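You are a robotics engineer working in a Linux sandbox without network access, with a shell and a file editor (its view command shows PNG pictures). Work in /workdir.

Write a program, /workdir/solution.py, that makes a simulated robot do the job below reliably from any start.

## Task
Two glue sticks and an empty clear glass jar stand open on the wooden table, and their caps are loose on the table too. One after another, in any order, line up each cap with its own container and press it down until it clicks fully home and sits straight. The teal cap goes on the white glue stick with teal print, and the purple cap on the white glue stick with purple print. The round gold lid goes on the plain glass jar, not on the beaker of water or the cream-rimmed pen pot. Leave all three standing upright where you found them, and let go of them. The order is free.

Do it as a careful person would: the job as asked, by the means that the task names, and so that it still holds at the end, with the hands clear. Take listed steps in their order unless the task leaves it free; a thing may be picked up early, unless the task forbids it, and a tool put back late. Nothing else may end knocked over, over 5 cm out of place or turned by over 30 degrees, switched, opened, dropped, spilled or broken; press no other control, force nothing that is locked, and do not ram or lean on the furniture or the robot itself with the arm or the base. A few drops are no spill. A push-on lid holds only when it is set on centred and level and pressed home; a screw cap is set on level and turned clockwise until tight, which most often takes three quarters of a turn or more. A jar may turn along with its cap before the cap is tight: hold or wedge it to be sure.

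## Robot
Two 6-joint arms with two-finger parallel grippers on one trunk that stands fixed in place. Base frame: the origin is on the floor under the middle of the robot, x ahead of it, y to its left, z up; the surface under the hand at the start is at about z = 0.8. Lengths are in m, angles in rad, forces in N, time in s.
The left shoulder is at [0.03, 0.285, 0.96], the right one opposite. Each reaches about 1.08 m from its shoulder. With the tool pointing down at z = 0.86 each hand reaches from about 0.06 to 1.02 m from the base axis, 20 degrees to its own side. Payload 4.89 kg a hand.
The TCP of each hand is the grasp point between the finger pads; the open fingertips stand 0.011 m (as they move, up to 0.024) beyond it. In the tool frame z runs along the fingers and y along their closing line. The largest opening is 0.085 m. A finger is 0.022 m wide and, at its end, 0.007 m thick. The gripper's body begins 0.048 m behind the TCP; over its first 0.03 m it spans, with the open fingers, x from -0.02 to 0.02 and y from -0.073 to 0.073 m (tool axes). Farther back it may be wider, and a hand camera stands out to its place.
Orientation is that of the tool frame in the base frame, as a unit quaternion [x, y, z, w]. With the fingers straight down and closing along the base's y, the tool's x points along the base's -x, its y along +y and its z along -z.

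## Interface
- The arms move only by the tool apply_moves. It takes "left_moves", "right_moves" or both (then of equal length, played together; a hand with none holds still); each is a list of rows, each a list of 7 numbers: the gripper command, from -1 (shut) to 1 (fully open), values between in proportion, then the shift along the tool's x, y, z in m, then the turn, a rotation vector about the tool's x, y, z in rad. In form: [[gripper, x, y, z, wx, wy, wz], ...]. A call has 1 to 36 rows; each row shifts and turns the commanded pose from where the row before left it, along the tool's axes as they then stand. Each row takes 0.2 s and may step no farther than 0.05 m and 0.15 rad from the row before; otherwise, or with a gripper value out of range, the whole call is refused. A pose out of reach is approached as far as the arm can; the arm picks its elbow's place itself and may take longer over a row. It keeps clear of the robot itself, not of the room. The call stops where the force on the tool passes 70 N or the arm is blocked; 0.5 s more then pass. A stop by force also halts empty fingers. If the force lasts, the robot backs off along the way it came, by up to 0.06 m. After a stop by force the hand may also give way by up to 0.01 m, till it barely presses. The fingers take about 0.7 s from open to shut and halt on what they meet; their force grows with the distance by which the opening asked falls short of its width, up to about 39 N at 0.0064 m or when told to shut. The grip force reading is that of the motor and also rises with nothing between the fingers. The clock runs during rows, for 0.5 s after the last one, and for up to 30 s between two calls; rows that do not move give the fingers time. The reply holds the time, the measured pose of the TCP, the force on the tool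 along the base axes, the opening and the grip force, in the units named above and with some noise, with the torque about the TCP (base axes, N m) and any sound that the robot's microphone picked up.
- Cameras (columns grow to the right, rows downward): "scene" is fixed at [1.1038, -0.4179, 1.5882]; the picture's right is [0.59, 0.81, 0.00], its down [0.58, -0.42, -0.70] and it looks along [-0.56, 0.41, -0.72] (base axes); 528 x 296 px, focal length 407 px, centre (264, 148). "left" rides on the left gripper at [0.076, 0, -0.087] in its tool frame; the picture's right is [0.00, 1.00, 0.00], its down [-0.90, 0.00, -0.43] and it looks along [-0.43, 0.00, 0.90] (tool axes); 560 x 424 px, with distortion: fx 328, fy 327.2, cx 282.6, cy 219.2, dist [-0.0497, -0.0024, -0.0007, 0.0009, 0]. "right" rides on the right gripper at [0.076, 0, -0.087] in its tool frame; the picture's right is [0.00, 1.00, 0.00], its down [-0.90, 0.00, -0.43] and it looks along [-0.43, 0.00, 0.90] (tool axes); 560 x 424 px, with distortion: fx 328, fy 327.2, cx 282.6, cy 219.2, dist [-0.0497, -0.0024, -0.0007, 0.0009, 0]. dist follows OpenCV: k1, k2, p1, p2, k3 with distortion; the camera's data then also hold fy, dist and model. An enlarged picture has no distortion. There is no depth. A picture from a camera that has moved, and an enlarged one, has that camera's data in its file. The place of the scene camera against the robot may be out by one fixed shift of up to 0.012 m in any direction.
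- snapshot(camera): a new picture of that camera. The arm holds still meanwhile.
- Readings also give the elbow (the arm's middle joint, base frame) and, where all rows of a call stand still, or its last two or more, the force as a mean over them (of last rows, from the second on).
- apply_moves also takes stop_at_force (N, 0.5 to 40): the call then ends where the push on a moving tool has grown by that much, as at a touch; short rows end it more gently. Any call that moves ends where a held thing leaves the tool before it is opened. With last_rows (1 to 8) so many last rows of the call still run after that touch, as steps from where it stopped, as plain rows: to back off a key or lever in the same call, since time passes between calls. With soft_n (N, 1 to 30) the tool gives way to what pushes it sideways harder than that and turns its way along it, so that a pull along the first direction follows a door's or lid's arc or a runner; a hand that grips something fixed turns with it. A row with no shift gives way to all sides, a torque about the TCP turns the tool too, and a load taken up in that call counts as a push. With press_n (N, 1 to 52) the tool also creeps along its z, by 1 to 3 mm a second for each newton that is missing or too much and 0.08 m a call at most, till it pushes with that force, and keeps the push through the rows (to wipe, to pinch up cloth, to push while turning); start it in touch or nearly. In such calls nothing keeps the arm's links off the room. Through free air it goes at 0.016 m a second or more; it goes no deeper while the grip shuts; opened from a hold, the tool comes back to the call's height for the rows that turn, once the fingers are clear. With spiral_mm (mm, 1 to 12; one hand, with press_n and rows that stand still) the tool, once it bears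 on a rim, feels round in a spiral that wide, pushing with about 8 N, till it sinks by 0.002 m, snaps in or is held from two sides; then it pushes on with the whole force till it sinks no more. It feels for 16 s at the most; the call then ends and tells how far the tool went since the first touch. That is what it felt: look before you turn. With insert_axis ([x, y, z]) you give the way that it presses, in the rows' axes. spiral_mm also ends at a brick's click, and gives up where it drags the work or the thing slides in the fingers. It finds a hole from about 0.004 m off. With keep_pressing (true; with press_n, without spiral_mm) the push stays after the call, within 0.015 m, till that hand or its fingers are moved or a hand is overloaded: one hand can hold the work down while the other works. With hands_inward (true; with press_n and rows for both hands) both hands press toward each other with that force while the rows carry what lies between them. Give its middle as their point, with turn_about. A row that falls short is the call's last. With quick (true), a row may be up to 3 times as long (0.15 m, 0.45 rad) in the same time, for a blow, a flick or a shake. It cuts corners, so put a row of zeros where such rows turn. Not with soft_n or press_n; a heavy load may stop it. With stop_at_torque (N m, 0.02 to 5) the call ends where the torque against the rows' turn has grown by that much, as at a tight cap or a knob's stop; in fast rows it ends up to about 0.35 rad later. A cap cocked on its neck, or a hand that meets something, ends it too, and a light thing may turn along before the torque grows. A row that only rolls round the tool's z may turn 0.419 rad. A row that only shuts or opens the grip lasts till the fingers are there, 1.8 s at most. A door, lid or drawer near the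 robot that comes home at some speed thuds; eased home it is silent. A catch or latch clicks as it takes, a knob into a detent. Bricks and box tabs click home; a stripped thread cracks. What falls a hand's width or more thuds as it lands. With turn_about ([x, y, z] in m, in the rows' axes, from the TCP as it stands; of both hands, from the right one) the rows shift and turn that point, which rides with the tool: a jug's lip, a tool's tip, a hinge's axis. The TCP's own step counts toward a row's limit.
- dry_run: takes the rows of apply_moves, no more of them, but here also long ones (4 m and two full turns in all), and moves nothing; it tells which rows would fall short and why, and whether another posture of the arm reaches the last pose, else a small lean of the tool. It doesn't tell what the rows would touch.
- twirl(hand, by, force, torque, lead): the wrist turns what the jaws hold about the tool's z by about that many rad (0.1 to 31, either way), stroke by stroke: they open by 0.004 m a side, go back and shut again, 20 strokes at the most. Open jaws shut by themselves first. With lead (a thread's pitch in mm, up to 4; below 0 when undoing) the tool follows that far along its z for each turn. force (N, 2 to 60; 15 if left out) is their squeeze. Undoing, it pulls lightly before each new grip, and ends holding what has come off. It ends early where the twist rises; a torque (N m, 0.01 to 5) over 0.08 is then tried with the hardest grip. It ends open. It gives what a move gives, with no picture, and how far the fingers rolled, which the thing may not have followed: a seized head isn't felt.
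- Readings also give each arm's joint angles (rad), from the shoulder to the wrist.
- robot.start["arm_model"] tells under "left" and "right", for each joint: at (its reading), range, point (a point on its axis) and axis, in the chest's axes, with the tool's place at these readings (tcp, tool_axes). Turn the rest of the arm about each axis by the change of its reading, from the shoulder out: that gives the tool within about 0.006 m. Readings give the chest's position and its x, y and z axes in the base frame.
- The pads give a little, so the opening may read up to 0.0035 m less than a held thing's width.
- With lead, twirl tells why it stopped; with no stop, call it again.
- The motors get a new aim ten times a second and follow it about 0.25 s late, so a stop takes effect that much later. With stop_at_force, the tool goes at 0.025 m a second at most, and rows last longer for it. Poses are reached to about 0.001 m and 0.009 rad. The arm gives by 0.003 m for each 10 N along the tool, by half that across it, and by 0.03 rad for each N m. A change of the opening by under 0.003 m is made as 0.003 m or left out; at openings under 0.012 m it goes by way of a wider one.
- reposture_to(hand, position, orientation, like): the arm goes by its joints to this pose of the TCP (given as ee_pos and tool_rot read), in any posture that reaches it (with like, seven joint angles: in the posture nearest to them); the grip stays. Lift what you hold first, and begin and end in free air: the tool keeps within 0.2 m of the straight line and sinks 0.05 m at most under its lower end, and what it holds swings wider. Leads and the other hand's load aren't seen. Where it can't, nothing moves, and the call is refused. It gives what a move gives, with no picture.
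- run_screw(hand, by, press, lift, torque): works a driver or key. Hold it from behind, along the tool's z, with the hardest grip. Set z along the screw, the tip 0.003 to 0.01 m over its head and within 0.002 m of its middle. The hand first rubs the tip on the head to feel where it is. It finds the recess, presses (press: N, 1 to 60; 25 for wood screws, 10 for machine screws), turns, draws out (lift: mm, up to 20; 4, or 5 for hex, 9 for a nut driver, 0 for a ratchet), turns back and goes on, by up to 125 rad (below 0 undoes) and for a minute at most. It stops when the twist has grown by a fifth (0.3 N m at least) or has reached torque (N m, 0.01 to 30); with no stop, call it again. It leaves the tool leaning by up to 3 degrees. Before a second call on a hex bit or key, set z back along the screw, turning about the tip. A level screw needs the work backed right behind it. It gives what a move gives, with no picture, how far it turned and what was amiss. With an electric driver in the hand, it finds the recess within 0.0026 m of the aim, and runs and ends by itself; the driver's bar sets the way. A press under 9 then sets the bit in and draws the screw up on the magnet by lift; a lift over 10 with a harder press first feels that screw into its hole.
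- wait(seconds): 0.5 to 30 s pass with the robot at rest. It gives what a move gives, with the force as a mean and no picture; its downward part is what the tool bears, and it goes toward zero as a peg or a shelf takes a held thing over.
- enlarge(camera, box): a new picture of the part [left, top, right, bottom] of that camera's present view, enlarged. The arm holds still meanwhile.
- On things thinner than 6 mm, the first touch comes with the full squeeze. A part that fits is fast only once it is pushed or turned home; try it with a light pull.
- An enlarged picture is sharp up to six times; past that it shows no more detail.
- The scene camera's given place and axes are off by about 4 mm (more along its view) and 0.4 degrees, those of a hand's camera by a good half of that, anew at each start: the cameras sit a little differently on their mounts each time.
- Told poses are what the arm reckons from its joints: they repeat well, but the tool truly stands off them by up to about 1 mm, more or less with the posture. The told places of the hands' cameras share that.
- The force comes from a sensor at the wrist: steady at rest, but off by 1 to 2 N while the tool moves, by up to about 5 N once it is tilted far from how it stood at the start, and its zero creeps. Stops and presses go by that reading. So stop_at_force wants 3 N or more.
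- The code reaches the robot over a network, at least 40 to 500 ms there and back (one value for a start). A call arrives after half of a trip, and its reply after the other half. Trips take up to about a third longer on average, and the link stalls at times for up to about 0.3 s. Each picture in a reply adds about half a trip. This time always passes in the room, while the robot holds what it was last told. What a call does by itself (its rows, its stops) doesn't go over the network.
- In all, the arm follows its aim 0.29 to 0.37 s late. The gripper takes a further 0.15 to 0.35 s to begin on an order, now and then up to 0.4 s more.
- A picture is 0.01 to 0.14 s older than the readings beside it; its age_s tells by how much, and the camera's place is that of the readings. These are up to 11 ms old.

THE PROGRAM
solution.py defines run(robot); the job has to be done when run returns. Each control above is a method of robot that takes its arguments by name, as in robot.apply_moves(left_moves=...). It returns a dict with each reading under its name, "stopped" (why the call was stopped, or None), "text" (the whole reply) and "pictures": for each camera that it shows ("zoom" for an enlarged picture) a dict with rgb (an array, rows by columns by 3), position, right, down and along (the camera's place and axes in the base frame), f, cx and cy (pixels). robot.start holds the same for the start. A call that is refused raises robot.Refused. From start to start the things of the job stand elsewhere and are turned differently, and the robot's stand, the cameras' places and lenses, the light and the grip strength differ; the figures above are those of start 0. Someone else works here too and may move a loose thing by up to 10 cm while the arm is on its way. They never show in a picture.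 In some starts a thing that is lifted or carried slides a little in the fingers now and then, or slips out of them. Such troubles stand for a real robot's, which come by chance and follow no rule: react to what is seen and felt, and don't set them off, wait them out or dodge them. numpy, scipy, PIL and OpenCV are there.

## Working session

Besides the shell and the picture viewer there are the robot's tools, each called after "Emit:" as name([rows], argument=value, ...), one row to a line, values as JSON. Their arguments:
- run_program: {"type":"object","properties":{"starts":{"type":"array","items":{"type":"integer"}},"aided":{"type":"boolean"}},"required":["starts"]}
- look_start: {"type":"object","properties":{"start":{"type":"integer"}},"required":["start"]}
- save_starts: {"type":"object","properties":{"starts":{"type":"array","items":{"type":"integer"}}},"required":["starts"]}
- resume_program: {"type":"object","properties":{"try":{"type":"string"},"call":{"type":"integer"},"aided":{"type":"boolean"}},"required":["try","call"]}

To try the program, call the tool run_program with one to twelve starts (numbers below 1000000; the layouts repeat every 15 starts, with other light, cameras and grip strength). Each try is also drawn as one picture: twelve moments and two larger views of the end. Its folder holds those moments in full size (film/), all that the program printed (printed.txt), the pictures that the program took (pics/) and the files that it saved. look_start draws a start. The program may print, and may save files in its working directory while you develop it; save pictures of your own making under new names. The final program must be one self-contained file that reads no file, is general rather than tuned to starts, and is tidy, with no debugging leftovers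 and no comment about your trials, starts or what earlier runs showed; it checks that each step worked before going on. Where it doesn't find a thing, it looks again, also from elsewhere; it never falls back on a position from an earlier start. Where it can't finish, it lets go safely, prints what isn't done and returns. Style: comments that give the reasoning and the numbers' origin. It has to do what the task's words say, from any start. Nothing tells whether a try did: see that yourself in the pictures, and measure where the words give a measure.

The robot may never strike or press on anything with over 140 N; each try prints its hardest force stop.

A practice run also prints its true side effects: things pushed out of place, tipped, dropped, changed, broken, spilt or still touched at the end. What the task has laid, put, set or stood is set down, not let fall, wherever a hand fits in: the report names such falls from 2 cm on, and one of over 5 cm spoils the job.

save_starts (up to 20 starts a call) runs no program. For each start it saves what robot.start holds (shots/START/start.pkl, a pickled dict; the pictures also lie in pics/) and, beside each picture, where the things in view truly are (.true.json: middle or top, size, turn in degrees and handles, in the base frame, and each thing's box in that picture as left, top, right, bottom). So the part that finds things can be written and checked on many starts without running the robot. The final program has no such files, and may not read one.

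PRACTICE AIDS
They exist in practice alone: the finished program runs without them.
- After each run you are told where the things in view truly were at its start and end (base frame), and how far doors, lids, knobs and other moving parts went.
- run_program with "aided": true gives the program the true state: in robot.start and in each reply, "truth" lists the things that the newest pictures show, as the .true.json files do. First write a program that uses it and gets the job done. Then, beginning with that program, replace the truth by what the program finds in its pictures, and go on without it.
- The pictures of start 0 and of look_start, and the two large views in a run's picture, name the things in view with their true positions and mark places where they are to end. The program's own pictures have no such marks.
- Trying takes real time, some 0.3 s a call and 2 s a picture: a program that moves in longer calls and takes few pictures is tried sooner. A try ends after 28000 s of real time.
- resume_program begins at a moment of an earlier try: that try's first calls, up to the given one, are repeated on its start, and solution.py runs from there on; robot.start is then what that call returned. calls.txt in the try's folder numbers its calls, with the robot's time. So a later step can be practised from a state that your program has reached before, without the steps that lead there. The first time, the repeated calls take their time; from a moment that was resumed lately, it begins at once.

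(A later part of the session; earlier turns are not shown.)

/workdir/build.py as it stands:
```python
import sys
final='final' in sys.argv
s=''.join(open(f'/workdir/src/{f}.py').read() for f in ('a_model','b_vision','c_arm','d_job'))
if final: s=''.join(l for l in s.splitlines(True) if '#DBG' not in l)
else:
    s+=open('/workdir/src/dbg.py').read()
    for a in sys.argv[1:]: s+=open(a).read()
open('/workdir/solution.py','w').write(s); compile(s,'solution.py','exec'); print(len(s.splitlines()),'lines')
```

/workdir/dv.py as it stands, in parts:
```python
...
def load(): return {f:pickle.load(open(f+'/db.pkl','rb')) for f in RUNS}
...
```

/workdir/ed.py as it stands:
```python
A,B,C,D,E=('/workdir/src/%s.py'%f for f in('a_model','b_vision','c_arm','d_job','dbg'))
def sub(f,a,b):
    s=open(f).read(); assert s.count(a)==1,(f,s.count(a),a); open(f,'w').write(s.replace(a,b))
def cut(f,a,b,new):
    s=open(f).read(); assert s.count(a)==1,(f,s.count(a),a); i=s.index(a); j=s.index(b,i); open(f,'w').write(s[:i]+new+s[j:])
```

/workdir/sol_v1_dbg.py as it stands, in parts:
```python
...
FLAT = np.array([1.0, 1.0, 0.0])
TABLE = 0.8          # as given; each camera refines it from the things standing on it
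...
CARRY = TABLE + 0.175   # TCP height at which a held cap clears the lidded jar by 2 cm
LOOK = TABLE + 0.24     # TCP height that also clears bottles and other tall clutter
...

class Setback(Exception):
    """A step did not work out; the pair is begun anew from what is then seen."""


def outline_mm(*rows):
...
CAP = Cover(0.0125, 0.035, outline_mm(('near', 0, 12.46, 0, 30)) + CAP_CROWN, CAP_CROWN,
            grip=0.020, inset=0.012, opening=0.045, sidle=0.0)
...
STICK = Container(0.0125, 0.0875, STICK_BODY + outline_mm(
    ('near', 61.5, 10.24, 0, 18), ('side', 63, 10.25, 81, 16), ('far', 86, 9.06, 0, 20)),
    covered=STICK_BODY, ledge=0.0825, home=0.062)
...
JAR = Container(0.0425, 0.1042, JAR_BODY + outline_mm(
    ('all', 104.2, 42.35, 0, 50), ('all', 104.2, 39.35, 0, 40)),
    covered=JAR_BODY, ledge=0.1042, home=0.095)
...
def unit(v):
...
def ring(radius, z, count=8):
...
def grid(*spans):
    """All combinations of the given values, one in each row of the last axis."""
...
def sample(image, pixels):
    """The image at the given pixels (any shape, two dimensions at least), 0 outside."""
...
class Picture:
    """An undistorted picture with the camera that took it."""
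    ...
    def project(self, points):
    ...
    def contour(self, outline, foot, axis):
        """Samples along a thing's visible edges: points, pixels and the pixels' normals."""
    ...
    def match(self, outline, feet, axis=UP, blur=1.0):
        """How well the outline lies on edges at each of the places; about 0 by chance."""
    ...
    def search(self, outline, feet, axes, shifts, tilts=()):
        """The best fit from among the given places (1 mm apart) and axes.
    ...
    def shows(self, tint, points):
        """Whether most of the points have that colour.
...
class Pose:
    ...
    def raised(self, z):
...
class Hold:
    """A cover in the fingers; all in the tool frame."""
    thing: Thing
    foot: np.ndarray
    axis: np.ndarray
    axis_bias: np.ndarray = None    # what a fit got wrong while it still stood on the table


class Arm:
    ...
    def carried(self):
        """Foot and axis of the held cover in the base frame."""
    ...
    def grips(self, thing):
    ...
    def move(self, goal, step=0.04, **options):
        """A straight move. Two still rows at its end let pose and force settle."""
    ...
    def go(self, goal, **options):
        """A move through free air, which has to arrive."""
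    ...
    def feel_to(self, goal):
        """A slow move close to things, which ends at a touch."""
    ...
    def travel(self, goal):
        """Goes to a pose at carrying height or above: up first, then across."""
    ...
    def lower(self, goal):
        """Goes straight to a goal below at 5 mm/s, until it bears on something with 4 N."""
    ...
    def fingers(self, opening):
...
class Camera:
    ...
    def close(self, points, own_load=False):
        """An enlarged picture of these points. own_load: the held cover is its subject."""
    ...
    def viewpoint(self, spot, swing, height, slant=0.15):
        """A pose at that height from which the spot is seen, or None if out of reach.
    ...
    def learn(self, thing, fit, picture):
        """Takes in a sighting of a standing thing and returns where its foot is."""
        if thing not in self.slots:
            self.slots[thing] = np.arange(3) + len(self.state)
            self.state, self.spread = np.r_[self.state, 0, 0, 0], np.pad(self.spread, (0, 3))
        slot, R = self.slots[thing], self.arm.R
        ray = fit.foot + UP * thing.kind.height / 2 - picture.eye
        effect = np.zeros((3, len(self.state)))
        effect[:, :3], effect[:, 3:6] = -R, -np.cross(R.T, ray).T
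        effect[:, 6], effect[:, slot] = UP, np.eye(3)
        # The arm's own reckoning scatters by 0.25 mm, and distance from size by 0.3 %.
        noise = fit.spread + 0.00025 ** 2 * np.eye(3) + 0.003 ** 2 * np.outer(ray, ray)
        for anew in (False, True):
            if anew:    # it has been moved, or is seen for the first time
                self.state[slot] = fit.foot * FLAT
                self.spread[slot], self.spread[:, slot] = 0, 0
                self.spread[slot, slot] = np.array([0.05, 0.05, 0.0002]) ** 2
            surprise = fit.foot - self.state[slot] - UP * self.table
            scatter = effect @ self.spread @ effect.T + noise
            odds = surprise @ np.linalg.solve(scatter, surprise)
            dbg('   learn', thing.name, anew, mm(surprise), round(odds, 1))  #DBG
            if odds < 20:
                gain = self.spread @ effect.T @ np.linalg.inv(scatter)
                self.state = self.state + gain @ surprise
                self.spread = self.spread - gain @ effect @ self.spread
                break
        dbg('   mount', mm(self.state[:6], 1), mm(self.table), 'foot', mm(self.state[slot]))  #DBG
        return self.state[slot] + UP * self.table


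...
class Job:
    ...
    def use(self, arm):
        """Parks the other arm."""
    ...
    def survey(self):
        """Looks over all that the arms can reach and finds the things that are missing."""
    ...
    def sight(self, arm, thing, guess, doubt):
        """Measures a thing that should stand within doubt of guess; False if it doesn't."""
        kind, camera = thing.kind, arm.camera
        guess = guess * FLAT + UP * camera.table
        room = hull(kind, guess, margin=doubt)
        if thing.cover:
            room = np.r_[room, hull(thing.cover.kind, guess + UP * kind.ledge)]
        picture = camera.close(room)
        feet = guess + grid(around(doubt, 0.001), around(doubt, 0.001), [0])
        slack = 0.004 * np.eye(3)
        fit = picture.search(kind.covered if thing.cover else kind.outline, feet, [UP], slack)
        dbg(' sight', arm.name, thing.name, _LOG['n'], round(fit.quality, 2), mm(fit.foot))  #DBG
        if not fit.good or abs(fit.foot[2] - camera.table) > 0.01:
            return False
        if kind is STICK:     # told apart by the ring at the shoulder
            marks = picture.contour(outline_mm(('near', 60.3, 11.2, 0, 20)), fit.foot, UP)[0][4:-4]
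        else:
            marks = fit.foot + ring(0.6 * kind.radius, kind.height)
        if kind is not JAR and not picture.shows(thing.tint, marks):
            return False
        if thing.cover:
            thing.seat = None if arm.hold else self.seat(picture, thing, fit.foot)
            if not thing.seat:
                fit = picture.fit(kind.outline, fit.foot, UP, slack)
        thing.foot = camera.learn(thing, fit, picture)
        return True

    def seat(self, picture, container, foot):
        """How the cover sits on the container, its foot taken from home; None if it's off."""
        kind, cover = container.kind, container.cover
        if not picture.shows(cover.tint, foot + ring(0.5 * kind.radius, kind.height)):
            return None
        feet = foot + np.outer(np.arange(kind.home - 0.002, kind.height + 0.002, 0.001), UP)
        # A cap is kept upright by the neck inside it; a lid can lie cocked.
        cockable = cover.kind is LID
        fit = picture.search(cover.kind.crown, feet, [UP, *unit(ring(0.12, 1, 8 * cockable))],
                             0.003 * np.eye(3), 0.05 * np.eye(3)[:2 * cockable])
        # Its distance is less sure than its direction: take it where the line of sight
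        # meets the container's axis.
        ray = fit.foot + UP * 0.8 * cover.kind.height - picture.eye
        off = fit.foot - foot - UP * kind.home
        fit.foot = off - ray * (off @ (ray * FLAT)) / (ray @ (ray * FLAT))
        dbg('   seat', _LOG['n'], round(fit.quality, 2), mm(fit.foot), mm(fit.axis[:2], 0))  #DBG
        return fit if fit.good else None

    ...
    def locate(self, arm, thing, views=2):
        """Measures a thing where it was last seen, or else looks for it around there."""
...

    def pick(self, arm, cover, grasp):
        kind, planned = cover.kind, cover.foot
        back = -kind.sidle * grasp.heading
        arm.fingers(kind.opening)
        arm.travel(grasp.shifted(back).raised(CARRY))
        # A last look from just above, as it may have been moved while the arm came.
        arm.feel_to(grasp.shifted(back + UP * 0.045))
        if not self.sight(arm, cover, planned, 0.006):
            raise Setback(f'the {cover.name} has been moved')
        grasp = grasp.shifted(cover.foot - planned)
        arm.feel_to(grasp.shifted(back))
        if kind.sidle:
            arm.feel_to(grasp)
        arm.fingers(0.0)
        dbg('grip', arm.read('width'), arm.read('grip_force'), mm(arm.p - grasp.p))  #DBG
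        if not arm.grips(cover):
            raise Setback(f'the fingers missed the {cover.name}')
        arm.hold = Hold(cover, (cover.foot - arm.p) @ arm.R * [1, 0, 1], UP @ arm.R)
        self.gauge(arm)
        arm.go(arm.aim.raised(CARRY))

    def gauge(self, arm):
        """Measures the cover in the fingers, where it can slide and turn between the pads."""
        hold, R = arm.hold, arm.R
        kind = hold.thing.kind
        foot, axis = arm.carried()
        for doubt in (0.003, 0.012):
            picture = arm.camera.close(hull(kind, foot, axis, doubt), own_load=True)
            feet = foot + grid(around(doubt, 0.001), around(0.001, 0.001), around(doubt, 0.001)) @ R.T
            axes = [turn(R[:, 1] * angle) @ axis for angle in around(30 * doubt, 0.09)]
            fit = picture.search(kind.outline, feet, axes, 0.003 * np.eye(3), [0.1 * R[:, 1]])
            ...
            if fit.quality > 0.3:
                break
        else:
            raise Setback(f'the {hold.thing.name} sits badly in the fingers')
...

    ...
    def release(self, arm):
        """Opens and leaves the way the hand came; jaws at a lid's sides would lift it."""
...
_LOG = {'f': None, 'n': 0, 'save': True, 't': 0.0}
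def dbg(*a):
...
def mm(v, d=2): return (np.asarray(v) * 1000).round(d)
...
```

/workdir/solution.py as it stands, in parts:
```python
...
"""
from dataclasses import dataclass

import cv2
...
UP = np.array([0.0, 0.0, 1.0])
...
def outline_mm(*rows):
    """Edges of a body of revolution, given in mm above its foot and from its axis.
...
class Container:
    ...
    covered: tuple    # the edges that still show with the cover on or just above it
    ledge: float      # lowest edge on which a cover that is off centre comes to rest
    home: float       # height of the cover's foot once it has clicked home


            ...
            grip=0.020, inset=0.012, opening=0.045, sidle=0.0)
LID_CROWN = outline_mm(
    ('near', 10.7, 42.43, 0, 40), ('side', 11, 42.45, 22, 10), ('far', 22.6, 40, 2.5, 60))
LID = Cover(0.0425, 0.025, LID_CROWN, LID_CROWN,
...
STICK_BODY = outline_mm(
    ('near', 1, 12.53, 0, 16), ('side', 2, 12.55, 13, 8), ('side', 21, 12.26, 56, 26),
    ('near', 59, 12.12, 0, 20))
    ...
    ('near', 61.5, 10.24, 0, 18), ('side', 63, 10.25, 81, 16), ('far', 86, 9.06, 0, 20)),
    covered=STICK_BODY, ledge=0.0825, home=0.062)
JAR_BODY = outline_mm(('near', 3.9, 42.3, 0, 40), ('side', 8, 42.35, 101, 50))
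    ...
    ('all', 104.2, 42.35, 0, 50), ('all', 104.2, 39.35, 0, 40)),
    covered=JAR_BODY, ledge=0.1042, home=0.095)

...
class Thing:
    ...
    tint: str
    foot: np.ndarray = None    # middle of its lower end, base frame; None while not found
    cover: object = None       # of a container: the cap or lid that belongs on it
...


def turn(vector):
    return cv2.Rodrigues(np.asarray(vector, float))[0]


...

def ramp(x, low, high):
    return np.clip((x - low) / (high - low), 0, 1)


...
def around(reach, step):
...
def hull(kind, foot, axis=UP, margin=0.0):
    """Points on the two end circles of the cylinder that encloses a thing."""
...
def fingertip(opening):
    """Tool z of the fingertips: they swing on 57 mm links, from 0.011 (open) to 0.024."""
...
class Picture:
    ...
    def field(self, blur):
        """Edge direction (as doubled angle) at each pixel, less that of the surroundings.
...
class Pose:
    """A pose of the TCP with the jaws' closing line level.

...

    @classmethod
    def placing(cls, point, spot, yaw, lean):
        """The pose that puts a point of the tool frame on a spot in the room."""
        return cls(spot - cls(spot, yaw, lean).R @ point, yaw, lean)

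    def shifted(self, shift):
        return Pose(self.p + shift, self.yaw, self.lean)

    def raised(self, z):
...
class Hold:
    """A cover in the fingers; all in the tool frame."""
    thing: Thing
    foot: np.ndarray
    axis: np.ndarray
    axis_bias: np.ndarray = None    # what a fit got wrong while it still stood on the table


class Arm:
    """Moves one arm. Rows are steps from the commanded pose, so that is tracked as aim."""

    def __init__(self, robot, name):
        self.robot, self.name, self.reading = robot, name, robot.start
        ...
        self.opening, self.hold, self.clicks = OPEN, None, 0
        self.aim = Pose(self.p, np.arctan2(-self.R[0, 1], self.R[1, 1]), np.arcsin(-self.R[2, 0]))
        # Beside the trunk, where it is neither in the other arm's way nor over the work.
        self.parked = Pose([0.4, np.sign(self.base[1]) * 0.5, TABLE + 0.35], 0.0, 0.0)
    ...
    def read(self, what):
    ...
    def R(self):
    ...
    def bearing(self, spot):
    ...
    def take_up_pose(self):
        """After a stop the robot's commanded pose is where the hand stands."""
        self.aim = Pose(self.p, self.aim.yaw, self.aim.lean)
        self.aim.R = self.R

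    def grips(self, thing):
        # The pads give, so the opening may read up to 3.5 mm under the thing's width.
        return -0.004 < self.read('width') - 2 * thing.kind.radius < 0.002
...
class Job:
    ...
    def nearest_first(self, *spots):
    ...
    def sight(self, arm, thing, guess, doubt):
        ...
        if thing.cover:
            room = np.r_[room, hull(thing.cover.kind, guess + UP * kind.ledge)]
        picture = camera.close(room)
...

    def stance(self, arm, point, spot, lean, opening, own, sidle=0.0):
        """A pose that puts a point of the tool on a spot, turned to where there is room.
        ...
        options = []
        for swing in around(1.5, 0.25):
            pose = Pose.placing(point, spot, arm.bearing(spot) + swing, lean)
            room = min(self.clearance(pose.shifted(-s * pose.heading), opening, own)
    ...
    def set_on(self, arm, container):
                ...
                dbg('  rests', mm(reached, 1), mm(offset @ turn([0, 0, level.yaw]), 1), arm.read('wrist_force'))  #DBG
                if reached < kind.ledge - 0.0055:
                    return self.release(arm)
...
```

```bash
cd /workdir && cp -r src src_v1 && cat > e1.py <<'EOF'
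exec(open('/workdir/ed.py').read())
# ---- model
sub(A,"from dataclasses import dataclass\n","from dataclasses import dataclass, field\n")
sub(A,"    ledge: float      # lowest edge on which a cover that is off centre comes to rest\n",
      "    mouth: float      # a cover whose foot gets lower than this is properly in or on\n")
sub(A,"covered=STICK_BODY, ledge=0.0825, home=0.062)","covered=STICK_BODY, mouth=0.077, home=0.062)")
sub(A,"covered=JAR_BODY, ledge=0.1042, home=0.095)","covered=JAR_BODY, mouth=0.0975, home=0.095)")
sub(A,"LID_CROWN = outline_mm(\n","""# A cap on its side, reckoned from its middle toward the end that the camera sees.
CAP_LYING = outline_mm(('near', -17.3, 12.3, 0, 24), ('side', -16, 12.46, 16, 40),
                       ('all', 17.3, 12.3, 0, 44))
LID_CROWN = outline_mm(
""")
cut(A,"    foot: np.ndarray = None    # middle of its lower end","\n\ndef turn(","""    foot: np.ndarray = None    # lowest point under its middle, base frame; None if not found
    axis: np.ndarray = field(default_factory=UP.copy)    # of a cover: toward its closed end
    place: np.ndarray = None   # of a cover: where it first stood, hence a flat, free spot
    cover: object = None       # of a container: the cap or lid that belongs on it
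    seat: object = None        # of a container: how that cover was last seen to sit on it

    @property
    def lying(self):
        return abs(self.axis[2]) < 0.5
""")
# ---- arm
sub(C,"    def shifted(self, shift):",'''    @classmethod
    def measured(cls, p, R, near=0.0):
        """A pose as read; of its yaws, a full turn apart, the one nearest to near."""
        pose = cls(p, wrapped(np.arctan2(-R[0, 1], R[1, 1]), near), np.arcsin(-R[2, 0]))
        pose.R = R
        return pose

    def shifted(self, shift):''')
sub(A,"def ramp(x","""def wrapped(angle, near):
    return near + (angle - near + np.pi) % (2 * np.pi) - np.pi


def ramp(x""")
sub(C,"        self.aim = Pose(self.p, np.arctan2(-self.R[0, 1], self.R[1, 1]), np.arcsin(-self.R[2, 0]))\n",
      "        self.aim = Pose.measured(self.p, self.R)\n")
cut(C,"        self.aim = Pose(self.p, self.aim.yaw, self.aim.lean)\n","\n    def grips","        self.aim = Pose.measured(self.p, self.R, self.bearing(self.p))\n")
sub(C,"""    thing: Thing
    foot: np.ndarray
    axis: np.ndarray
    axis_bias: np.ndarray = None    # what a fit got wrong while it still stood on the table
""","""    thing: Thing
    foot: np.ndarray
    axis: np.ndarray
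    axis_bias: np.ndarray = None    # what a fit got wrong while it still stood on the table

    @property
    def lean(self):
        \"\"\"The lean of the hand at which the cover is upright.\"\"\"
        return np.arctan2(-self.axis[0], -self.axis[2])
""")
sub(D,"room = np.r_[room, hull(thing.cover.kind, guess + UP * kind.ledge)]","room = np.r_[room, hull(thing.cover.kind, guess + UP * kind.mouth)]")
sub(D,"reached < kind.ledge - 0.0055","reached < kind.mouth")
sub(D,"def stance(self, arm, point, spot, lean, opening, own, sidle=0.0):","def stance(self, arm, point, spot, lean, opening, own, sidle=0.0, swings=around(2.5, 0.25)):")
sub(D,"        for swing in around(1.5, 0.25):\n","        for swing in swings:\n")
EOF
python3 e1.py && python3 build.py && cat > fe.py <<'EOF'
import pickle,numpy as np,sys
exec(open('/workdir/solution.py').read())
class R_: pass
rb=R_(); rb.start=pickle.load(open('/workdir/shots/7/start.pkl','rb'))
job=Job(rb)
pads=UP*(fingertip(.025)-.002)
print('rows y, cols x: feasible share of 12 directions')
xs=np.arange(.4,1.0,.1)
print('     ',xs.round(1))
for y in np.arange(.2,-.55,-.1):
    row=[]
    for x in xs:
        p=np.array([x,y,.8125]); n=0
        for a in np.arange(12)*np.pi/6:
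            ok=False
            for arm in job.nearest_first(p):
                for lean in(-.785,.785):
                    sw=wrapped(a+(np.pi if lean>0 else 0)-arm.bearing(p),0)
                    if not ok and job.stance(arm,pads,p,lean,.045,[],swings=[sw]): ok=True
            n+=ok
        row.append(n)
    print(f'{y:5.1f}',row)
EOF
time python3 fe.py; python3 - <<'E'
import re,glob
for d in sorted(glob.glob('/workdir/runs/018*')):
    s=[m for m in re.findall(r'TRUTH (glue stick cap|glue stick) \(([^)]*)\)',open(d+'/log.txt').read())][:5]
    print(d[-7:],[(n[-3:],p.rsplit(',',1)[0]) for n,p in s if float(p.split(',')[2])<.86])
E
```

```text
1098 lines
rows y, cols x: feasible share of 12 directions
      [0.4 0.5 0.6 0.7 0.8 0.9]
  0.2 [12, 12, 12, 10, 8, 6]
  0.1 [12, 12, 12, 10, 8, 6]
  0.0 [12, 12, 12, 9, 9, 7]
 -0.1 [12, 12, 12, 10, 8, 6]
 -0.2 [12, 12, 12, 10, 8, 6]
 -0.3 [11, 12, 12, 12, 8, 6]
 -0.4 [10, 11, 12, 12, 9, 7]
 -0.5 [10, 10, 12, 12, 8, 6]
start10 [('ick', '0.583, -0.078'), ('ick', '0.548, -0.233'), ('cap', '0.537, -0.141'), ('cap', '0.658, -0.021'), ('cap', '0.658, -0.022')]
start11 [('ick', '0.76, -0.152'), ('ick', '0.562, -0.061'), ('cap', '0.502, -0.177'), ('cap', '0.622, -0.056'), ('cap', '0.622, -0.054')]
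start12 [('ick', '0.767, 0.023'), ('ick', '0.885, -0.115'), ('cap', '0.608, -0.141'), ('cap', '0.728, -0.021'), ('cap', '0.728, -0.021')]
start13 [('ick', '0.682, -0.068'), ('ick', '0.397, -0.399'), ('cap', '0.502, -0.177'), ('cap', '0.622, -0.056'), ('cap', '0.623, -0.057')]
start14 [('ick', '0.541, 0.016'), ('ick', '0.482, -0.349'), ('cap', '0.467, -0.141'), ('cap', '0.587, -0.021'), ('cap', '0.587, -0.021')]
_start3 [('ick', '0.865, 0.021'), ('ick', '0.612, -0.218'), ('cap', '0.537, -0.071'), ('cap', '0.658, 0.049'), ('cap', '0.658, 0.05')]
_start4 [('ick', '0.651, -0.101'), ('ick', '0.573, -0.295'), ('cap', '0.537, -0.141'), ('cap', '0.658, -0.021'), ('cap', '0.657, -0.022')]
_start5 [('ick', '0.531, -0.095'), ('ick', '0.629, -0.171'), ('cap', '0.502, -0.177'), ('cap', '0.622, -0.057'), ('cap', '0.623, -0.057')]
_start6 [('ick', '0.875, -0.025'), ('ick', '0.602, -0.252'), ('cap', '0.573, -0.106'), ('cap', '0.693, 0.014'), ('cap', '0.693, 0.014')]
_start7 [('ick', '0.936, -0.041'), ('ick', '0.604, -0.349'), ('cap', '0.573, -0.177'), ('cap', '0.693, -0.056'), ('cap', '0.693, -0.056')]
_start8 [('ick', '0.73, -0.178'), ('ick', '0.42, -0.288'), ('cap', '0.537, -0.141'), ('cap', '0.658, -0.021'), ('cap', '0.658, -0.021')]
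_start9 [('ick', '0.742, 0.035'), ('ick', '0.588, -0.332'), ('cap', '0.537, -0.212'), ('cap', '0.658, -0.092'), ('cap', '0.657, -0.092')]
real	0m4.321s
user	0m4.136s
sys	0m0.093s
```

```bash
cd /workdir && cat > e2.py <<'EOF'
exec(open('/workdir/ed.py').read())
sub(A,"\n\n\nclass Setback","\nSWINGS = np.arange(-10, 11) * 0.25    # turns of the hand against the arm, within the wrist's range\n\n\nclass Setback")
sub(C,"""    axis: np.ndarray
    axis_bias:""","""    axis: np.ndarray
    rest: Pose                      # a pose at which it can be let go safely
    axis_bias:""")
sub(C,'"""A cover in the fingers; all in the tool frame."""','"""A cover in the fingers; foot and axis are in the tool frame."""')
sub(C,'''                self.spread = self.spread - gain @ effect @ self.spread
                break
        dbg('   mount', mm(self.state[:6], 1), mm(self.table), 'foot', mm(self.state[slot]))  #DBG
        return self.state[slot] + UP * self.table
''','''                self.spread = self.spread - gain @ effect @ self.spread
                dbg('   mount', mm(self.state[:6], 1), mm(self.table), 'foot', mm(self.state[slot]))  #DBG
                return self.state[slot] + UP * self.table
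        return fit.foot * FLAT + UP * max(fit.foot[2], self.table)    # on a mat or the like
''')
sub(D,"swings=around(2.5, 0.25)","swings=SWINGS")
cut(D,"    def pick(self, arm, cover, grasp):","    def gauge(",'''    def take(self, arm, cover, grasp, rest):
        """Comes down around a cover from above, and grips it."""
        arm.feel_to(grasp.shifted(-cover.kind.sidle * grasp.heading))
        if cover.kind.sidle:
            arm.feel_to(grasp)
        arm.fingers(0.0)
        dbg('grip', arm.read('width'), arm.read('grip_force'), mm(arm.p - grasp.p))  #DBG
        if not arm.grips(cover):
            raise Setback(f'the fingers missed the {cover.name}')
        arm.hold = Hold(cover, (cover.foot - arm.p) @ arm.R * [1, 0, 1], cover.axis @ arm.R, rest)

    def pick(self, arm, container, grasp):
        """Lifts the container's cover: off the table, or off the container if it lies askew."""
        cover = container.cover
        kind, planned = cover.kind, cover.foot
        back = -kind.sidle * grasp.heading
        arm.fingers(kind.opening)
        arm.travel(grasp.shifted(back).raised(CARRY))
        if not container.seat:
            # A last look from just above, as it may have been moved while the arm came.
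            arm.feel_to(grasp.shifted(back + UP * 0.045))
            if not self.sight(arm, cover, planned, 0.006) or cover.axis[2] < 0.5:
                raise Setback(f'the {cover.name} has been moved')
            grasp = grasp.shifted(cover.foot - planned)
        self.take(arm, cover, grasp, rest=grasp)
        container.seat = None
        self.gauge(arm)
        arm.go(arm.aim.raised(arm.aim.p[2] + 0.02).raised(CARRY))

    def put_down(self, arm):
        """Sets the held cover down by touch, and lets go."""
        cover, rest = arm.hold.thing, arm.hold.rest
        arm.travel(rest.raised(rest.p[2] + 0.02).raised(CARRY))
        arm.move(rest.shifted(UP * 0.015), stop_at_force=4)
        arm.lower(rest.shifted(-UP * 0.004))
        cover.foot = arm.carried()[0] * FLAT + UP * TABLE
        self.release(arm)

    def stand_up(self, cap):
        """Brings a fallen cap one step nearer to standing on its open end.

        With the cap's axis in the plane in which the hand leans, going from a lean of 45
        degrees to the opposite one gives it a quarter turn. Where no arm can do that, the cap
        is only brought back to its place, crosswise to the arm.
        """
        pads = UP * (fingertip(2 * CAP.radius) - 0.002)     # tips 3 mm off the table
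        middle = cap.foot + UP * (CAP.radius if cap.lying else CAP.height / 2)
        slant = np.pi / 4
        for first, then in ((-slant, slant), (slant, -slant), (0.0, 0.0), (0.4, 0.4)):
            tipped = first != then
            rest = cap.place + UP * (CAP.height / 2 if cap.lying == tipped else CAP.radius)
            for arm in self.nearest_first(cap.foot):
                swings = SWINGS
                if cap.lying:     # so that its closed end comes up
                    heading = -cap.axis if then < 0 else cap.axis
                    swings = [wrapped(np.arctan2(heading[1], heading[0]) - arm.bearing(middle), 0)]
                grasp = self.stance(arm, pads, middle, first, CAP.opening, [cap], swings=swings)
                swings = SWINGS if tipped else SWINGS[abs(SWINGS) > 1.2]
                drop = grasp and self.stance(arm, pads, rest, then, CAP.opening, [cap], swings=swings)
                if drop:
                    dbg('STANDUP', arm.name, cap.axis.round(2), round(first, 2), round(grasp.yaw - arm.bearing(middle), 2), round(drop.yaw - arm.bearing(rest), 2))  #DBG
                    self.use(arm)
                    arm.fingers(CAP.opening)
                    arm.travel(grasp.raised(CARRY))
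                    self.take(arm, cap, grasp, rest=drop)
                    return self.put_down(arm)
        raise Setback(f'the {cap.name} lies where no hand can take it')

''')
cut(D,"        if not fit.good or abs(fit.foot[2] - camera.table) > 0.01:","    def seat(",'''        if kind is CAP:
            fit = self.posture(picture, fit, feet)
        if not fit.good or abs(fit.foot[2] - camera.table) > 0.01:
            return False
        if kind is STICK:     # told apart by the ring at the shoulder
            marks = picture.contour(outline_mm(('near', 60.3, 11.2, 0, 20)), fit.foot, UP)[0][4:-4]
        else:
            marks = fit.foot + ring(0.5 * kind.radius, 0.75 * kind.height)
        if kind is not JAR and not picture.shows(thing.tint, marks):
            return False
        if thing.cover:
            thing.seat = None if arm.hold else self.seat(picture, thing, fit.foot)
            if not thing.seat:
                fit = picture.fit(kind.outline, fit.foot, UP, slack)
        thing.foot, thing.axis = camera.learn(thing, fit, picture), fit.axis
        if thing.place is None:
            thing.place = thing.foot
        if thing.seat:
            thing.cover.foot = thing.foot + UP * kind.home + thing.seat.foot
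            thing.cover.axis = thing.seat.axis
        return True

    def posture(self, picture, standing, feet):
        """The better of two fits to a cap: the given standing one, and one on its side."""
        toward = unit((picture.eye - standing.foot) * FLAT)
        axes = [turn(UP * angle) @ toward for angle in around(1.5, 0.17)]
        fit = picture.search(CAP_LYING, feet[::2, ::2] + UP * CAP.radius, axes, 0.004 * np.eye(3), [0.1 * UP])
        dbg('   lying', _LOG['n'], round(fit.quality, 2), mm(fit.foot), fit.axis.round(2))  #DBG
        if fit.quality < standing.quality:
            return standing
        fit.foot = fit.foot - UP * CAP.radius
        return fit

''')
EOF
python3 e2.py && cat > x_cap.py <<'EOF'

def run(robot):
    job = Job(robot)
    tr = [t for t in robot.start['truth'] if t['name'] == 'glue stick cap']
    job.survey()
    DB = []
    for container in job.containers[1:]:
        cap = container.cover
        arm = job.nearest_first(cap.foot)[0]
        job.locate(arm, cap)
        def shots(label):
            job.use(arm)
            for swing, slant, lean_more in [(-1.4, .15, 0), (-0.7, .15, 0), (0, .15, 0), (0.7, .15, 0), (1.4, .15, 0), (2.3, .15, 0), (-2.3, .15, 0)]:
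                pose = arm.camera.viewpoint(cap.foot + UP * .0175, swing, LOOK, slant)
                if pose is None: continue
                arm.travel(pose)
                p = arm.camera.close(hull(CAP, cap.foot, margin=0.018))
                p.fields = {}
                DB.append((label, cap.name, cap.foot.copy(), cap.axis.copy(), p))
            pickle.dump(DB, open('db.pkl', 'wb')) if False else None
        try:
            job.stand_up(cap)           # upright -> lying
            h = arm.aim.heading * np.sign(arm.aim.lean)
            job.locate(arm, cap)
            dbg('h', h.round(2), 'axis', cap.axis.round(2))
            cap.axis = cap.axis * np.sign(cap.axis @ -h)     # true closed end (to be checked)
            shots('lying')
            cap.axis = -cap.axis
            job.stand_up(cap)           # -> upside down
            job.locate(arm, cap)
            shots('down')
        except Setback as s:
            dbg('SETBACK', s); print(s)
            break
    out = [(l, n, f, a, dict(rgb=p.rgb, f=p.f, cx=p.centre[0] + .5, cy=p.centre[1] + .5, position=p.eye, right=p.axes[0], down=p.axes[1], along=p.axes[2]), p.free > 0) for l, n, f, a, p in DB]
    pickle.dump(out, open('db.pkl', 'wb'))
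EOF
python3 build.py x_cap.py
```

```text
1201 lines
```

Emit:
run_program(starts=[8], aided=true)

```text
start 8: the program ran to its end; ended at 349 s after 159 calls; force stops 0; side effects: none; picture: runs/019_start8/film.png
truly, at the start (base frame, m): glue stick middle [0.73, -0.178, 0.844], turned 89.0 degrees; glue stick middle [0.42, -0.288, 0.844], turned 173.0 degrees; button jar middle [0.827, 0.058, 0.852], turned 148.0 degrees; trigger middle [0.674, -0.613, 0.95], turned to -0.0 degrees (shut 0.0, open 17.0); filling cup middle [0.548, -0.527, 0.847], turned 45.0 degrees; wooden clapper middle [0.679, -0.488, 0.821], turned -42.0 degrees; water sprayer middle [0.665, -0.631, 0.897], turned -115.0 degrees; silicone iron rest middle [0.799, -0.41, 0.803], turned -45.0 degrees; glue stick cap middle [0.658, -0.021, 0.817], turned -135.0 degrees; glue stick cap middle [0.537, -0.141, 0.817], turned -135.0 degrees; lid middle [0.926, 0.163, 0.813], turned -135.0 degrees
truly, at the end (base frame, m): glue stick middle [0.73, -0.178, 0.844], turned 89.0 degrees; glue stick middle [0.42, -0.288, 0.844], turned 173.0 degrees; button jar middle [0.827, 0.058, 0.852], turned 148.0 degrees; glue stick cap middle [0.536, -0.14, 0.817], turned 31.0 degrees; glue stick cap middle [0.656, -0.021, 0.813], turned -128.0 degrees
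truly, parts that move: trigger turns from 0 (shut) to 17 (open) degrees: -0 at the start, -0 to -0 on the way, -0 at the end; spray button slides from 0 (shut) to 5 (open) mm: -0 at the start, -0 to -0 on the way, -0 at the end; steam dial turns from 0 (shut) to 120 (open) degrees: 0 at the start, 0 to 0 on the way, 0 at the end; heat dial turns from 0 (shut) to 270 (open) degrees: 0 at the start, 0 to 0 on the way, 0 at the end; filler flap turns from 0 (shut) to 125 (open) degrees: 0 at the start, 0 to 0 on the way, 0 at the end; grey power button slides from 0 (shut) to 2 (open) mm: -0 at the start, -0 to -0 on the way, -0 at the end
```

```bash
cd /workdir && grep -E "STANDUP|SETBACK|STOP|HEARD|lying|sight.*cap|TRUTH glue stick cap|^\[.*\] h |grip|SHORT" runs/019_start8/log.txt | cut -c1-150; python3 - <<'E'
import pickle,cv2,numpy as np
db=pickle.load(open('runs/019_start8/db.pkl','rb')); print(len(db))
ims=[]
for l,n,f,a,d,free in db:
    im=d['rgb'][212-130:212+130,280-130:280+130].copy(); im=cv2.resize(im,(200,200),interpolation=cv2.INTER_AREA); cv2.putText(im,l,(4,14),0,.5,(255,255,0)); ims.append(im)
while len(ims)%7: ims.append(ims[0]*0)
cv2.imwrite('v/m.png',np.vstack([np.hstack(ims[i:i+7]) for i in range(0,len(ims),7)])[...,::-1])
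E
```

```text
[5]       TRUTH glue stick cap (0.537, -0.141, 0.817) 0
[5]       TRUTH glue stick cap (0.658, -0.021, 0.817) 0
[50]  sight right teal cap 4 0.57 [655.45 -22.15 802.28]
[50]    lying 5 0.17 [660.09 -18.   817.14] [-0.19 -0.98  0.  ]
[56]  sight right purple cap 7 0.58 [ 534.61 -142.27  802.59]
[56]    lying 8 0.18 [ 545.05 -144.16  812.56] [-0.98  0.18  0.  ]
[59]  sight right teal cap 9 0.56 [655.18 -22.18 801.76]
[59]    lying 10 0.15 [651.89 -21.95 817.37] [-0.99  0.11  0.  ]
[63]  sight right teal cap 11 0.52 [657.23 -25.13 801.75]
[63]    lying 12 0.2 [657.   -25.98 814.66] [-0.32 -0.95  0.  ]
[63] STANDUP right [0. 0. 1.] -0.79 -1.0 -0.25
[79] grip 0.0248 30.1 [ 0.31 -0.22  0.2 ]
[97]   STOP stopped in row 19 (right hand): the force on the tool changed by as much as was asked; the commanded pose now lies on the row's line, as f
[105]       TRUTH glue stick cap (0.66, -0.028, 0.813) 90
[105]  sight right teal cap 13 0.16 [661.65 -24.02 797.87]
[105]    lying 14 0.56 [660.16 -28.98 814.54] [-0.94 -0.33  0.  ]
[108]  sight right teal cap 15 0.11 [664.13 -28.98 797.07]
[108]    lying 16 0.54 [660.03 -29.21 814.73] [-0.94 -0.33  0.  ]
[108] h [0.94 0.33 0.  ] axis [-0.94 -0.33  0.  ]
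[135] STANDUP right [ 0.94  0.33 -0.  ] 0.0 -0.24 -1.25
[148] grip 0.0239 30.0 [-0.67  0.07  0.19]
[163]   STOP stopped in row 18 (right hand): the force on the tool changed by as much as was asked; the commanded pose now lies on the row's line, as 
[171]       TRUTH glue stick cap (0.656, -0.021, 0.813) 90
[171]  sight right teal cap 17 0.09 [655.98 -27.45 797.91]
[171]    lying 18 0.52 [656.8 -22.9 814.1] [-0.79  0.61  0.  ]
[175]  sight right teal cap 19 0.1 [647.58 -28.88 805.33]
[175]    lying 20 0.48 [656.74 -22.46 813.79] [ 0.79 -0.61  0.  ]
[205]  sight right purple cap 21 0.57 [ 537.27 -142.88  802.83]
[205]    lying 22 0.15 [ 548.11 -144.8   811.94] [-0.98  0.19  0.  ]
[209]  sight right purple cap 23 0.53 [ 537.9  -142.76  801.46]
[209]    lying 24 0.2 [ 531.75 -144.31  814.43] [ 0.9  -0.44  0.  ]
[209] STANDUP right [0. 0. 1.] -0.79 0.0 0.0
[221] grip 0.0251 29.4 [-1.38  0.97  0.88]
[247]       TRUTH glue stick cap (0.538, -0.143, 0.813) 90
[247]  sight right purple cap 25 0.06 [ 537.42 -143.26  804.81]
[247]    lying 26 0.56 [ 537.64 -144.29  815.11] [-0.87 -0.49  0.  ]
[251]  sight right purple cap 27 0.14 [ 541.91 -149.31  801.6 ]
[251]    lying 28 0.56 [ 538.03 -144.46  814.67] [-0.87 -0.49  0.  ]
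[251] h [0.86 0.5  0.  ] axis [-0.87 -0.49  0.  ]
[277] STANDUP right [ 0.87  0.49 -0.  ] -0.79 -0.01 0.0
[293] grip 0.0248 30.0 [-1.14 -0.04  0.33]
[318]       TRUTH glue stick cap (0.536, -0.14, 0.817) 180
[318]  sight right purple cap 29 0.52 [ 535.59 -141.51  803.24]
[318]    lying 30 0.16 [ 539.97 -147.2   816.85] [0.17 0.99 0.  ]
[322]  sight right purple cap 31 0.48 [ 535.64 -141.67  802.66]
[322]    lying 32 0.17 [ 529.53 -142.9   818.06] [ 0.9  -0.44  0.  ]
28
```

View /workdir/v/m.png

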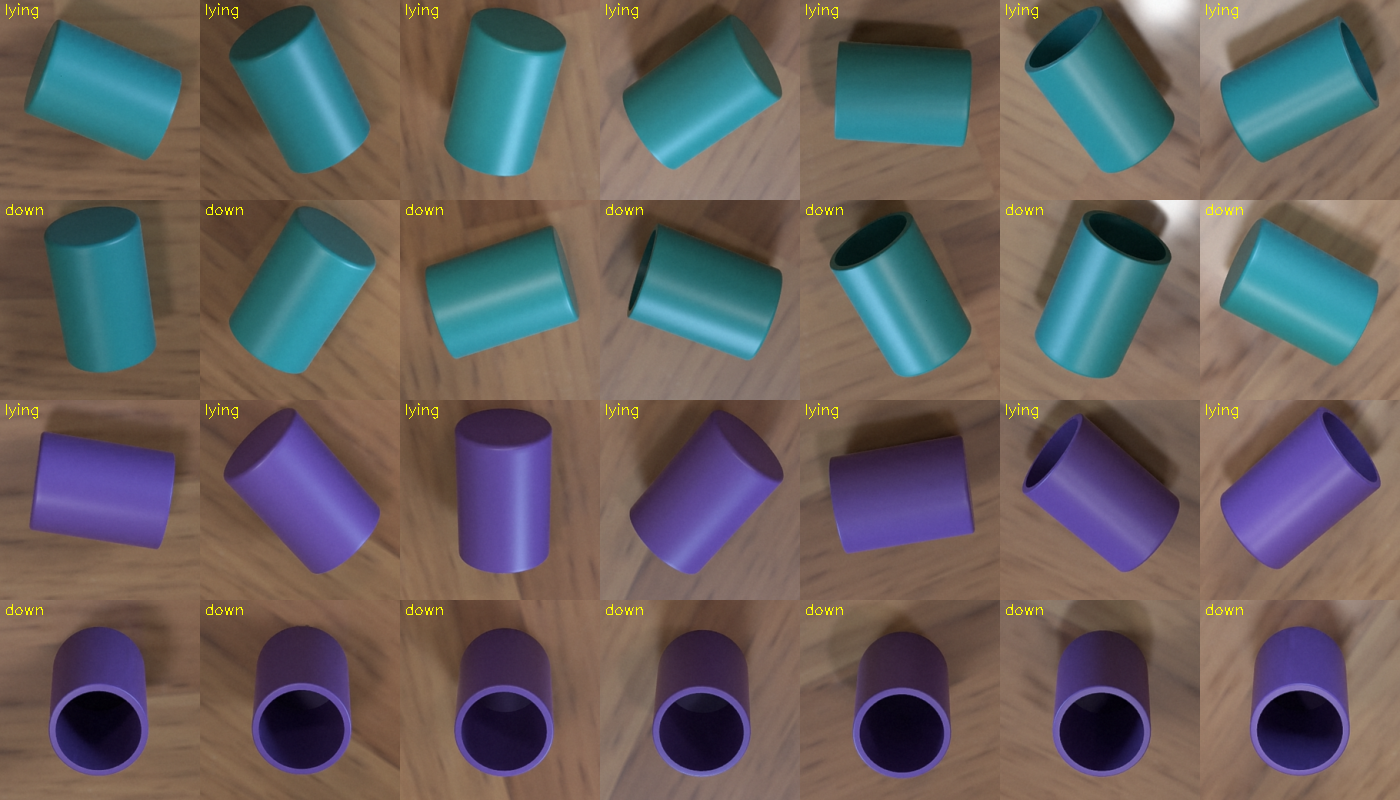

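```bash
cd /workdir && cat > t_open.py <<'EOF'
exec(open('dv.py').read())
db=pickle.load(open(sys.argv[1]+'/db.pkl','rb'))
for l,n,f,a,d,free in db:
    p=Picture(d); p.free=free.astype(np.float32)
    t=time.time()
    feet=f+grid(around(.012,.001),around(.012,.001),[0]); sl=.004*np.eye(3)
    s=p.search(CAP.outline,feet,[UP],sl)
    toward=unit((p.eye-s.foot)*FLAT)
    axes=[turn(UP*x)@toward for x in around(1.5,.17)]
    ly=p.search(CAP_LYING,feet[::2,::2]+UP*CAP.radius,axes,sl,[.1*UP])
    if ly.quality>s.quality: end,ax=ly.foot+.0175*ly.axis,ly.axis
    else: end,ax=s.foot+.035*UP,UP
    face=unit(p.eye-end)@ax
    ms=[p.match(outline_mm(('all',0,r,0,48)),end[None],ax)[0] for r in (9,9.5,10,10.4,10.8,11.2,11.6)]
    across=np.linalg.svd(ax[None])[2][1:]
    c=ring(1,0,32)[:,:2]@across
    lum=lambda r: sample(p.log,p.project(end+r*c)[None])[0].mean(-1)
    df=lum(.0114)-lum(.0092)
    print(l,n[:4],f'{s.quality:.2f} {ly.quality:.2f} face {face:.2f} sgn {ax@a:.0f}',np.round(ms,2),f'med {np.median(df):.2f} abs {np.median(abs(df)):.2f}  {time.time()-t:.1f}s')
EOF
python3 t_open.py runs/019_start8
```

```text
lying teal 0.10 0.50 face 0.11 sgn 1 [0.27 0.31 0.36 0.38 0.41 0.42 0.43] med 0.03 abs 0.06  0.2s
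lying teal 0.13 0.58 face 0.33 sgn 1 [-0.1  -0.03  0.09  0.23  0.36  0.47  0.55] med 0.03 abs 0.03  0.2s
lying teal 0.14 0.53 face 0.36 sgn 1 [-0.14 -0.07  0.05  0.19  0.32  0.44  0.53] med 0.01 abs 0.02  0.2s
lying teal 0.12 0.54 face 0.20 sgn 1 [0.15 0.25 0.36 0.42 0.48 0.54 0.57] med 0.01 abs 0.03  0.2s
lying teal 0.21 0.58 face -0.03 sgn -1 [0.69 0.69 0.7  0.7  0.71 0.71 0.72] med -0.00 abs 0.03  0.2s
lying teal 0.18 0.59 face 0.30 sgn -1 [0.06 0.3  0.52 0.64 0.67 0.64 0.6 ] med 0.48 abs 0.48  0.2s
lying teal 0.11 0.52 face 0.15 sgn -1 [0.33 0.41 0.49 0.56 0.58 0.54 0.51] med 0.28 abs 0.28  0.2s
down teal 0.21 0.55 face 0.37 sgn -1 [-0.12 -0.02  0.12  0.22  0.33  0.45  0.52] med 0.02 abs 0.03  0.2s
down teal 0.15 0.54 face 0.31 sgn -1 [-0.09  0.02  0.18  0.31  0.43  0.53  0.57] med 0.03 abs 0.06  0.2s
down teal 0.13 0.47 face 0.08 sgn -1 [0.29 0.32 0.34 0.36 0.38 0.4  0.41] med 0.03 abs 0.04  0.2s
down teal 0.10 0.49 face 0.10 sgn 1 [0.38 0.41 0.44 0.47 0.46 0.44 0.46] med 0.32 abs 0.32  0.2s
down teal 0.11 0.57 face 0.32 sgn 1 [0.08 0.22 0.45 0.58 0.61 0.56 0.51] med 0.56 abs 0.56  0.2s
down teal 0.14 0.59 face 0.34 sgn 1 [-0.13  0.06  0.35  0.53  0.58  0.54  0.5 ] med 0.55 abs 0.55  0.2s
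down teal 0.12 0.51 face 0.15 sgn -1 [0.27 0.33 0.37 0.4  0.42 0.44 0.45] med 0.04 abs 0.04  0.2s
lying purp 0.16 0.54 face 0.02 sgn 1 [0.58 0.59 0.6  0.61 0.63 0.63 0.62] med 0.01 abs 0.02  0.2s
lying purp 0.13 0.58 face 0.27 sgn 1 [-0.02  0.05  0.17  0.29  0.42  0.52  0.57] med 0.06 abs 0.06  0.2s
lying purp 0.21 0.57 face 0.38 sgn 1 [-0.14 -0.1  -0.02  0.11  0.26  0.41  0.52] med -0.00 abs 0.03  0.2s
lying purp 0.15 0.58 face 0.28 sgn 1 [-0.09  0.    0.14  0.26  0.38  0.48  0.55] med 0.03 abs 0.03  0.2s
lying purp 0.16 0.58 face 0.02 sgn 1 [0.6  0.61 0.61 0.62 0.63 0.64 0.62] med 0.00 abs 0.01  0.2s
lying purp 0.13 0.60 face 0.23 sgn -1 [0.3  0.45 0.59 0.66 0.67 0.63 0.61] med 0.35 abs 0.35  0.2s
lying purp 0.08 0.55 face 0.23 sgn -1 [0.14 0.35 0.55 0.64 0.67 0.61 0.55] med 0.34 abs 0.34  0.2s
down purp 0.53 0.16 face 0.89 sgn 1 [-0.22 -0.14  0.1   0.31  0.36  0.24  0.18] med 0.94 abs 0.94  0.2s
down purp 0.51 0.15 face 0.89 sgn 1 [-0.13 -0.05  0.06  0.26  0.33  0.22  0.2 ] med 0.85 abs 0.85  0.2s
down purp 0.47 0.15 face 0.89 sgn 1 [-0.16 -0.05  0.1   0.29  0.37  0.27  0.21] med 0.90 abs 0.90  0.2s
down purp 0.39 0.19 face 0.89 sgn 1 [-0.24 -0.14  0.06  0.17  0.22  0.21  0.26] med 0.81 abs 0.81  0.2s
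down purp 0.39 0.14 face 0.89 sgn 1 [-0.18 -0.13  0.06  0.15  0.23  0.22  0.24] med 1.06 abs 1.06  0.2s
down purp 0.40 0.19 face 0.89 sgn 1 [-0.18 -0.1   0.05  0.15  0.2   0.22  0.27] med 0.86 abs 0.86  0.2s
down purp 0.39 0.16 face 0.89 sgn 1 [-0.22 -0.14  0.04  0.13  0.19  0.21  0.26] med 1.12 abs 1.12  0.2s
```

```bash
cd /workdir && python3 - <<'E'
import re,glob,numpy as np,collections
Q=collections.defaultdict(list); S=collections.defaultdict(list); P=[]; G=collections.defaultdict(list); U=[]
for d in sorted(glob.glob('runs/018*')):
    L=open(d+'/log.txt').read().splitlines(); last=None; pressed=False; pr=[]
    for l in L:
        m=re.search(r'sight (\w+) (.*) (\d+) (-?[\d.]+) \[',l)
        if m: last=m[2].split()[-1]; Q[last].append(float(m[4]))
        if 'rests' in l: pressed=False
        m=re.search(r'press \[(.*?)\] \[(.*?)\]',l)
        if m: pressed=True; pr.append([*map(float,m[1].split()),*map(float,m[2].split())])
        m=re.search(r'seat \d+ (-?[\d.]+) \[(.*?)\] \[(.*?)\]',l)
        if m:
            S[last,pressed].append([float(m[1]),*map(float,m[2].split()),*map(float,m[3].split())])
            if pr: P.append((last,*np.array(pr)[-1,[2,5]],np.abs(np.array(pr)[:,:2]).max())); pr=[]
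for k,v in Q.items(): v=np.sort(v); print(k,len(v),v[:14])
for k,v in S.items():
    v=np.array(v); print(k,len(v),'q',v[:,0].min(),'xy',np.sort(np.hypot(v[:,1],v[:,2]))[-3:].round(2),'z',np.sort(v[:,3])[[0,1,-2,-1]],'tilt',np.sort(np.hypot(v[:,4],v[:,5]))[-3:].round())
print([(n[0],round(z,1),round(f),round(x,1)) for n,z,f,x in P])
E
```

```text
jar 72 [0.37 0.38 0.39 0.4  0.41 0.42 0.42 0.42 0.42 0.42 0.43 0.43 0.43 0.44]
lid 54 [0.04 0.04 0.05 0.08 0.08 0.08 0.48 0.48 0.49 0.49 0.49 0.49 0.49 0.49]
stick 147 [0.42 0.42 0.42 0.44 0.44 0.44 0.45 0.45 0.45 0.46 0.47 0.47 0.47 0.47]
cap 121 [0.05 0.07 0.08 0.11 0.13 0.16 0.17 0.17 0.18 0.19 0.4  0.45 0.46 0.46]
('jar', False) 12 q 0.47 xy [0.29 0.29 0.51] z [-1.72 -1.26  0.6   1.24] tilt [10. 16. 28.]
('jar', True) 24 q 0.47 xy [0.23 0.26 0.46] z [-2.03 -1.8   0.54  2.09] tilt [11. 13. 14.]
('stick', False) 21 q 0.46 xy [0.33 0.36 0.39] z [-0.03  0.27  2.3   2.41] tilt [0. 0. 0.]
('stick', True) 42 q 0.48 xy [0.14 0.15 0.17] z [-0.48 -0.36  0.71  0.76] tilt [0. 0. 0.]
[('j', np.float64(0.4), 11, np.float64(0.6)), ('s', np.float64(0.4), 22, np.float64(0.8)), ('s', np.float64(-0.0), 22, np.float64(1.0)), ('j', np.float64(1.2), 19, np.float64(0.5)), ('s', np.float64(-0.6), 26, np.float64(0.6)), ('j', np.float64(0.8), 11, np.float64(0.6)), ('s', np.float64(0.1), 23, np.float64(0.7)), ('s', np.float64(0.4), 25, np.float64(0.6)), ('j', np.float64(0.6), 15, np.float64(0.2)), ('s', np.float64(-0.7), 28, np.float64(0.9)), ('s', np.float64(-0.8), 28, np.float64(0.8)), ('j', np.float64(0.7), 14, np.float64(0.4)), ('s', np.float64(-1.1), 25, np.float64(0.7)), ('j', np.float64(0.0), 15, np.float64(0.6)), ('s', np.float64(-0.2), 19, np.float64(0.6)), ('s', np.float64(-1.0), 22, np.float64(1.0)), ('j', np.float64(-0.3), 14, np.float64(0.6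)), ('s', np.float64(-1.2), 25, np.float64(1.0)), ('s', np.float64(-1.2), 14, np.float64(0.6)), ('j', np.float64(0.4), 15, np.float64(0.4)), ('s', np.float64(-0.2), 19, np.float64(1.0)), ('s', np.float64(-0.6), 19, np.float64(0.7)), ('j', np.float64(1.6), 16, np.float64(0.5)), ('s', np.float64(0.4), 19, np.float64(0.7)), ('s', np.float64(0.7), 15, np.float64(1.0)), ('j', np.float64(-0.0), 11, np.float64(0.4)), ('s', np.float64(-0.4), 17, np.float64(0.5)), ('j', np.float64(-0.5), 18, np.float64(0.5)), ('s', np.float64(-1.2), 20, np.float64(0.7)), ('s', np.float64(-1.0), 25, np.float64(1.2)), ('j', np.float64(1.0), 10, np.float64(0.4)), ('s', np.float64(0.4), 14, np.float64(0.4)), ('s', np.float64(0.6), 14, np.float64(0.8))]
```

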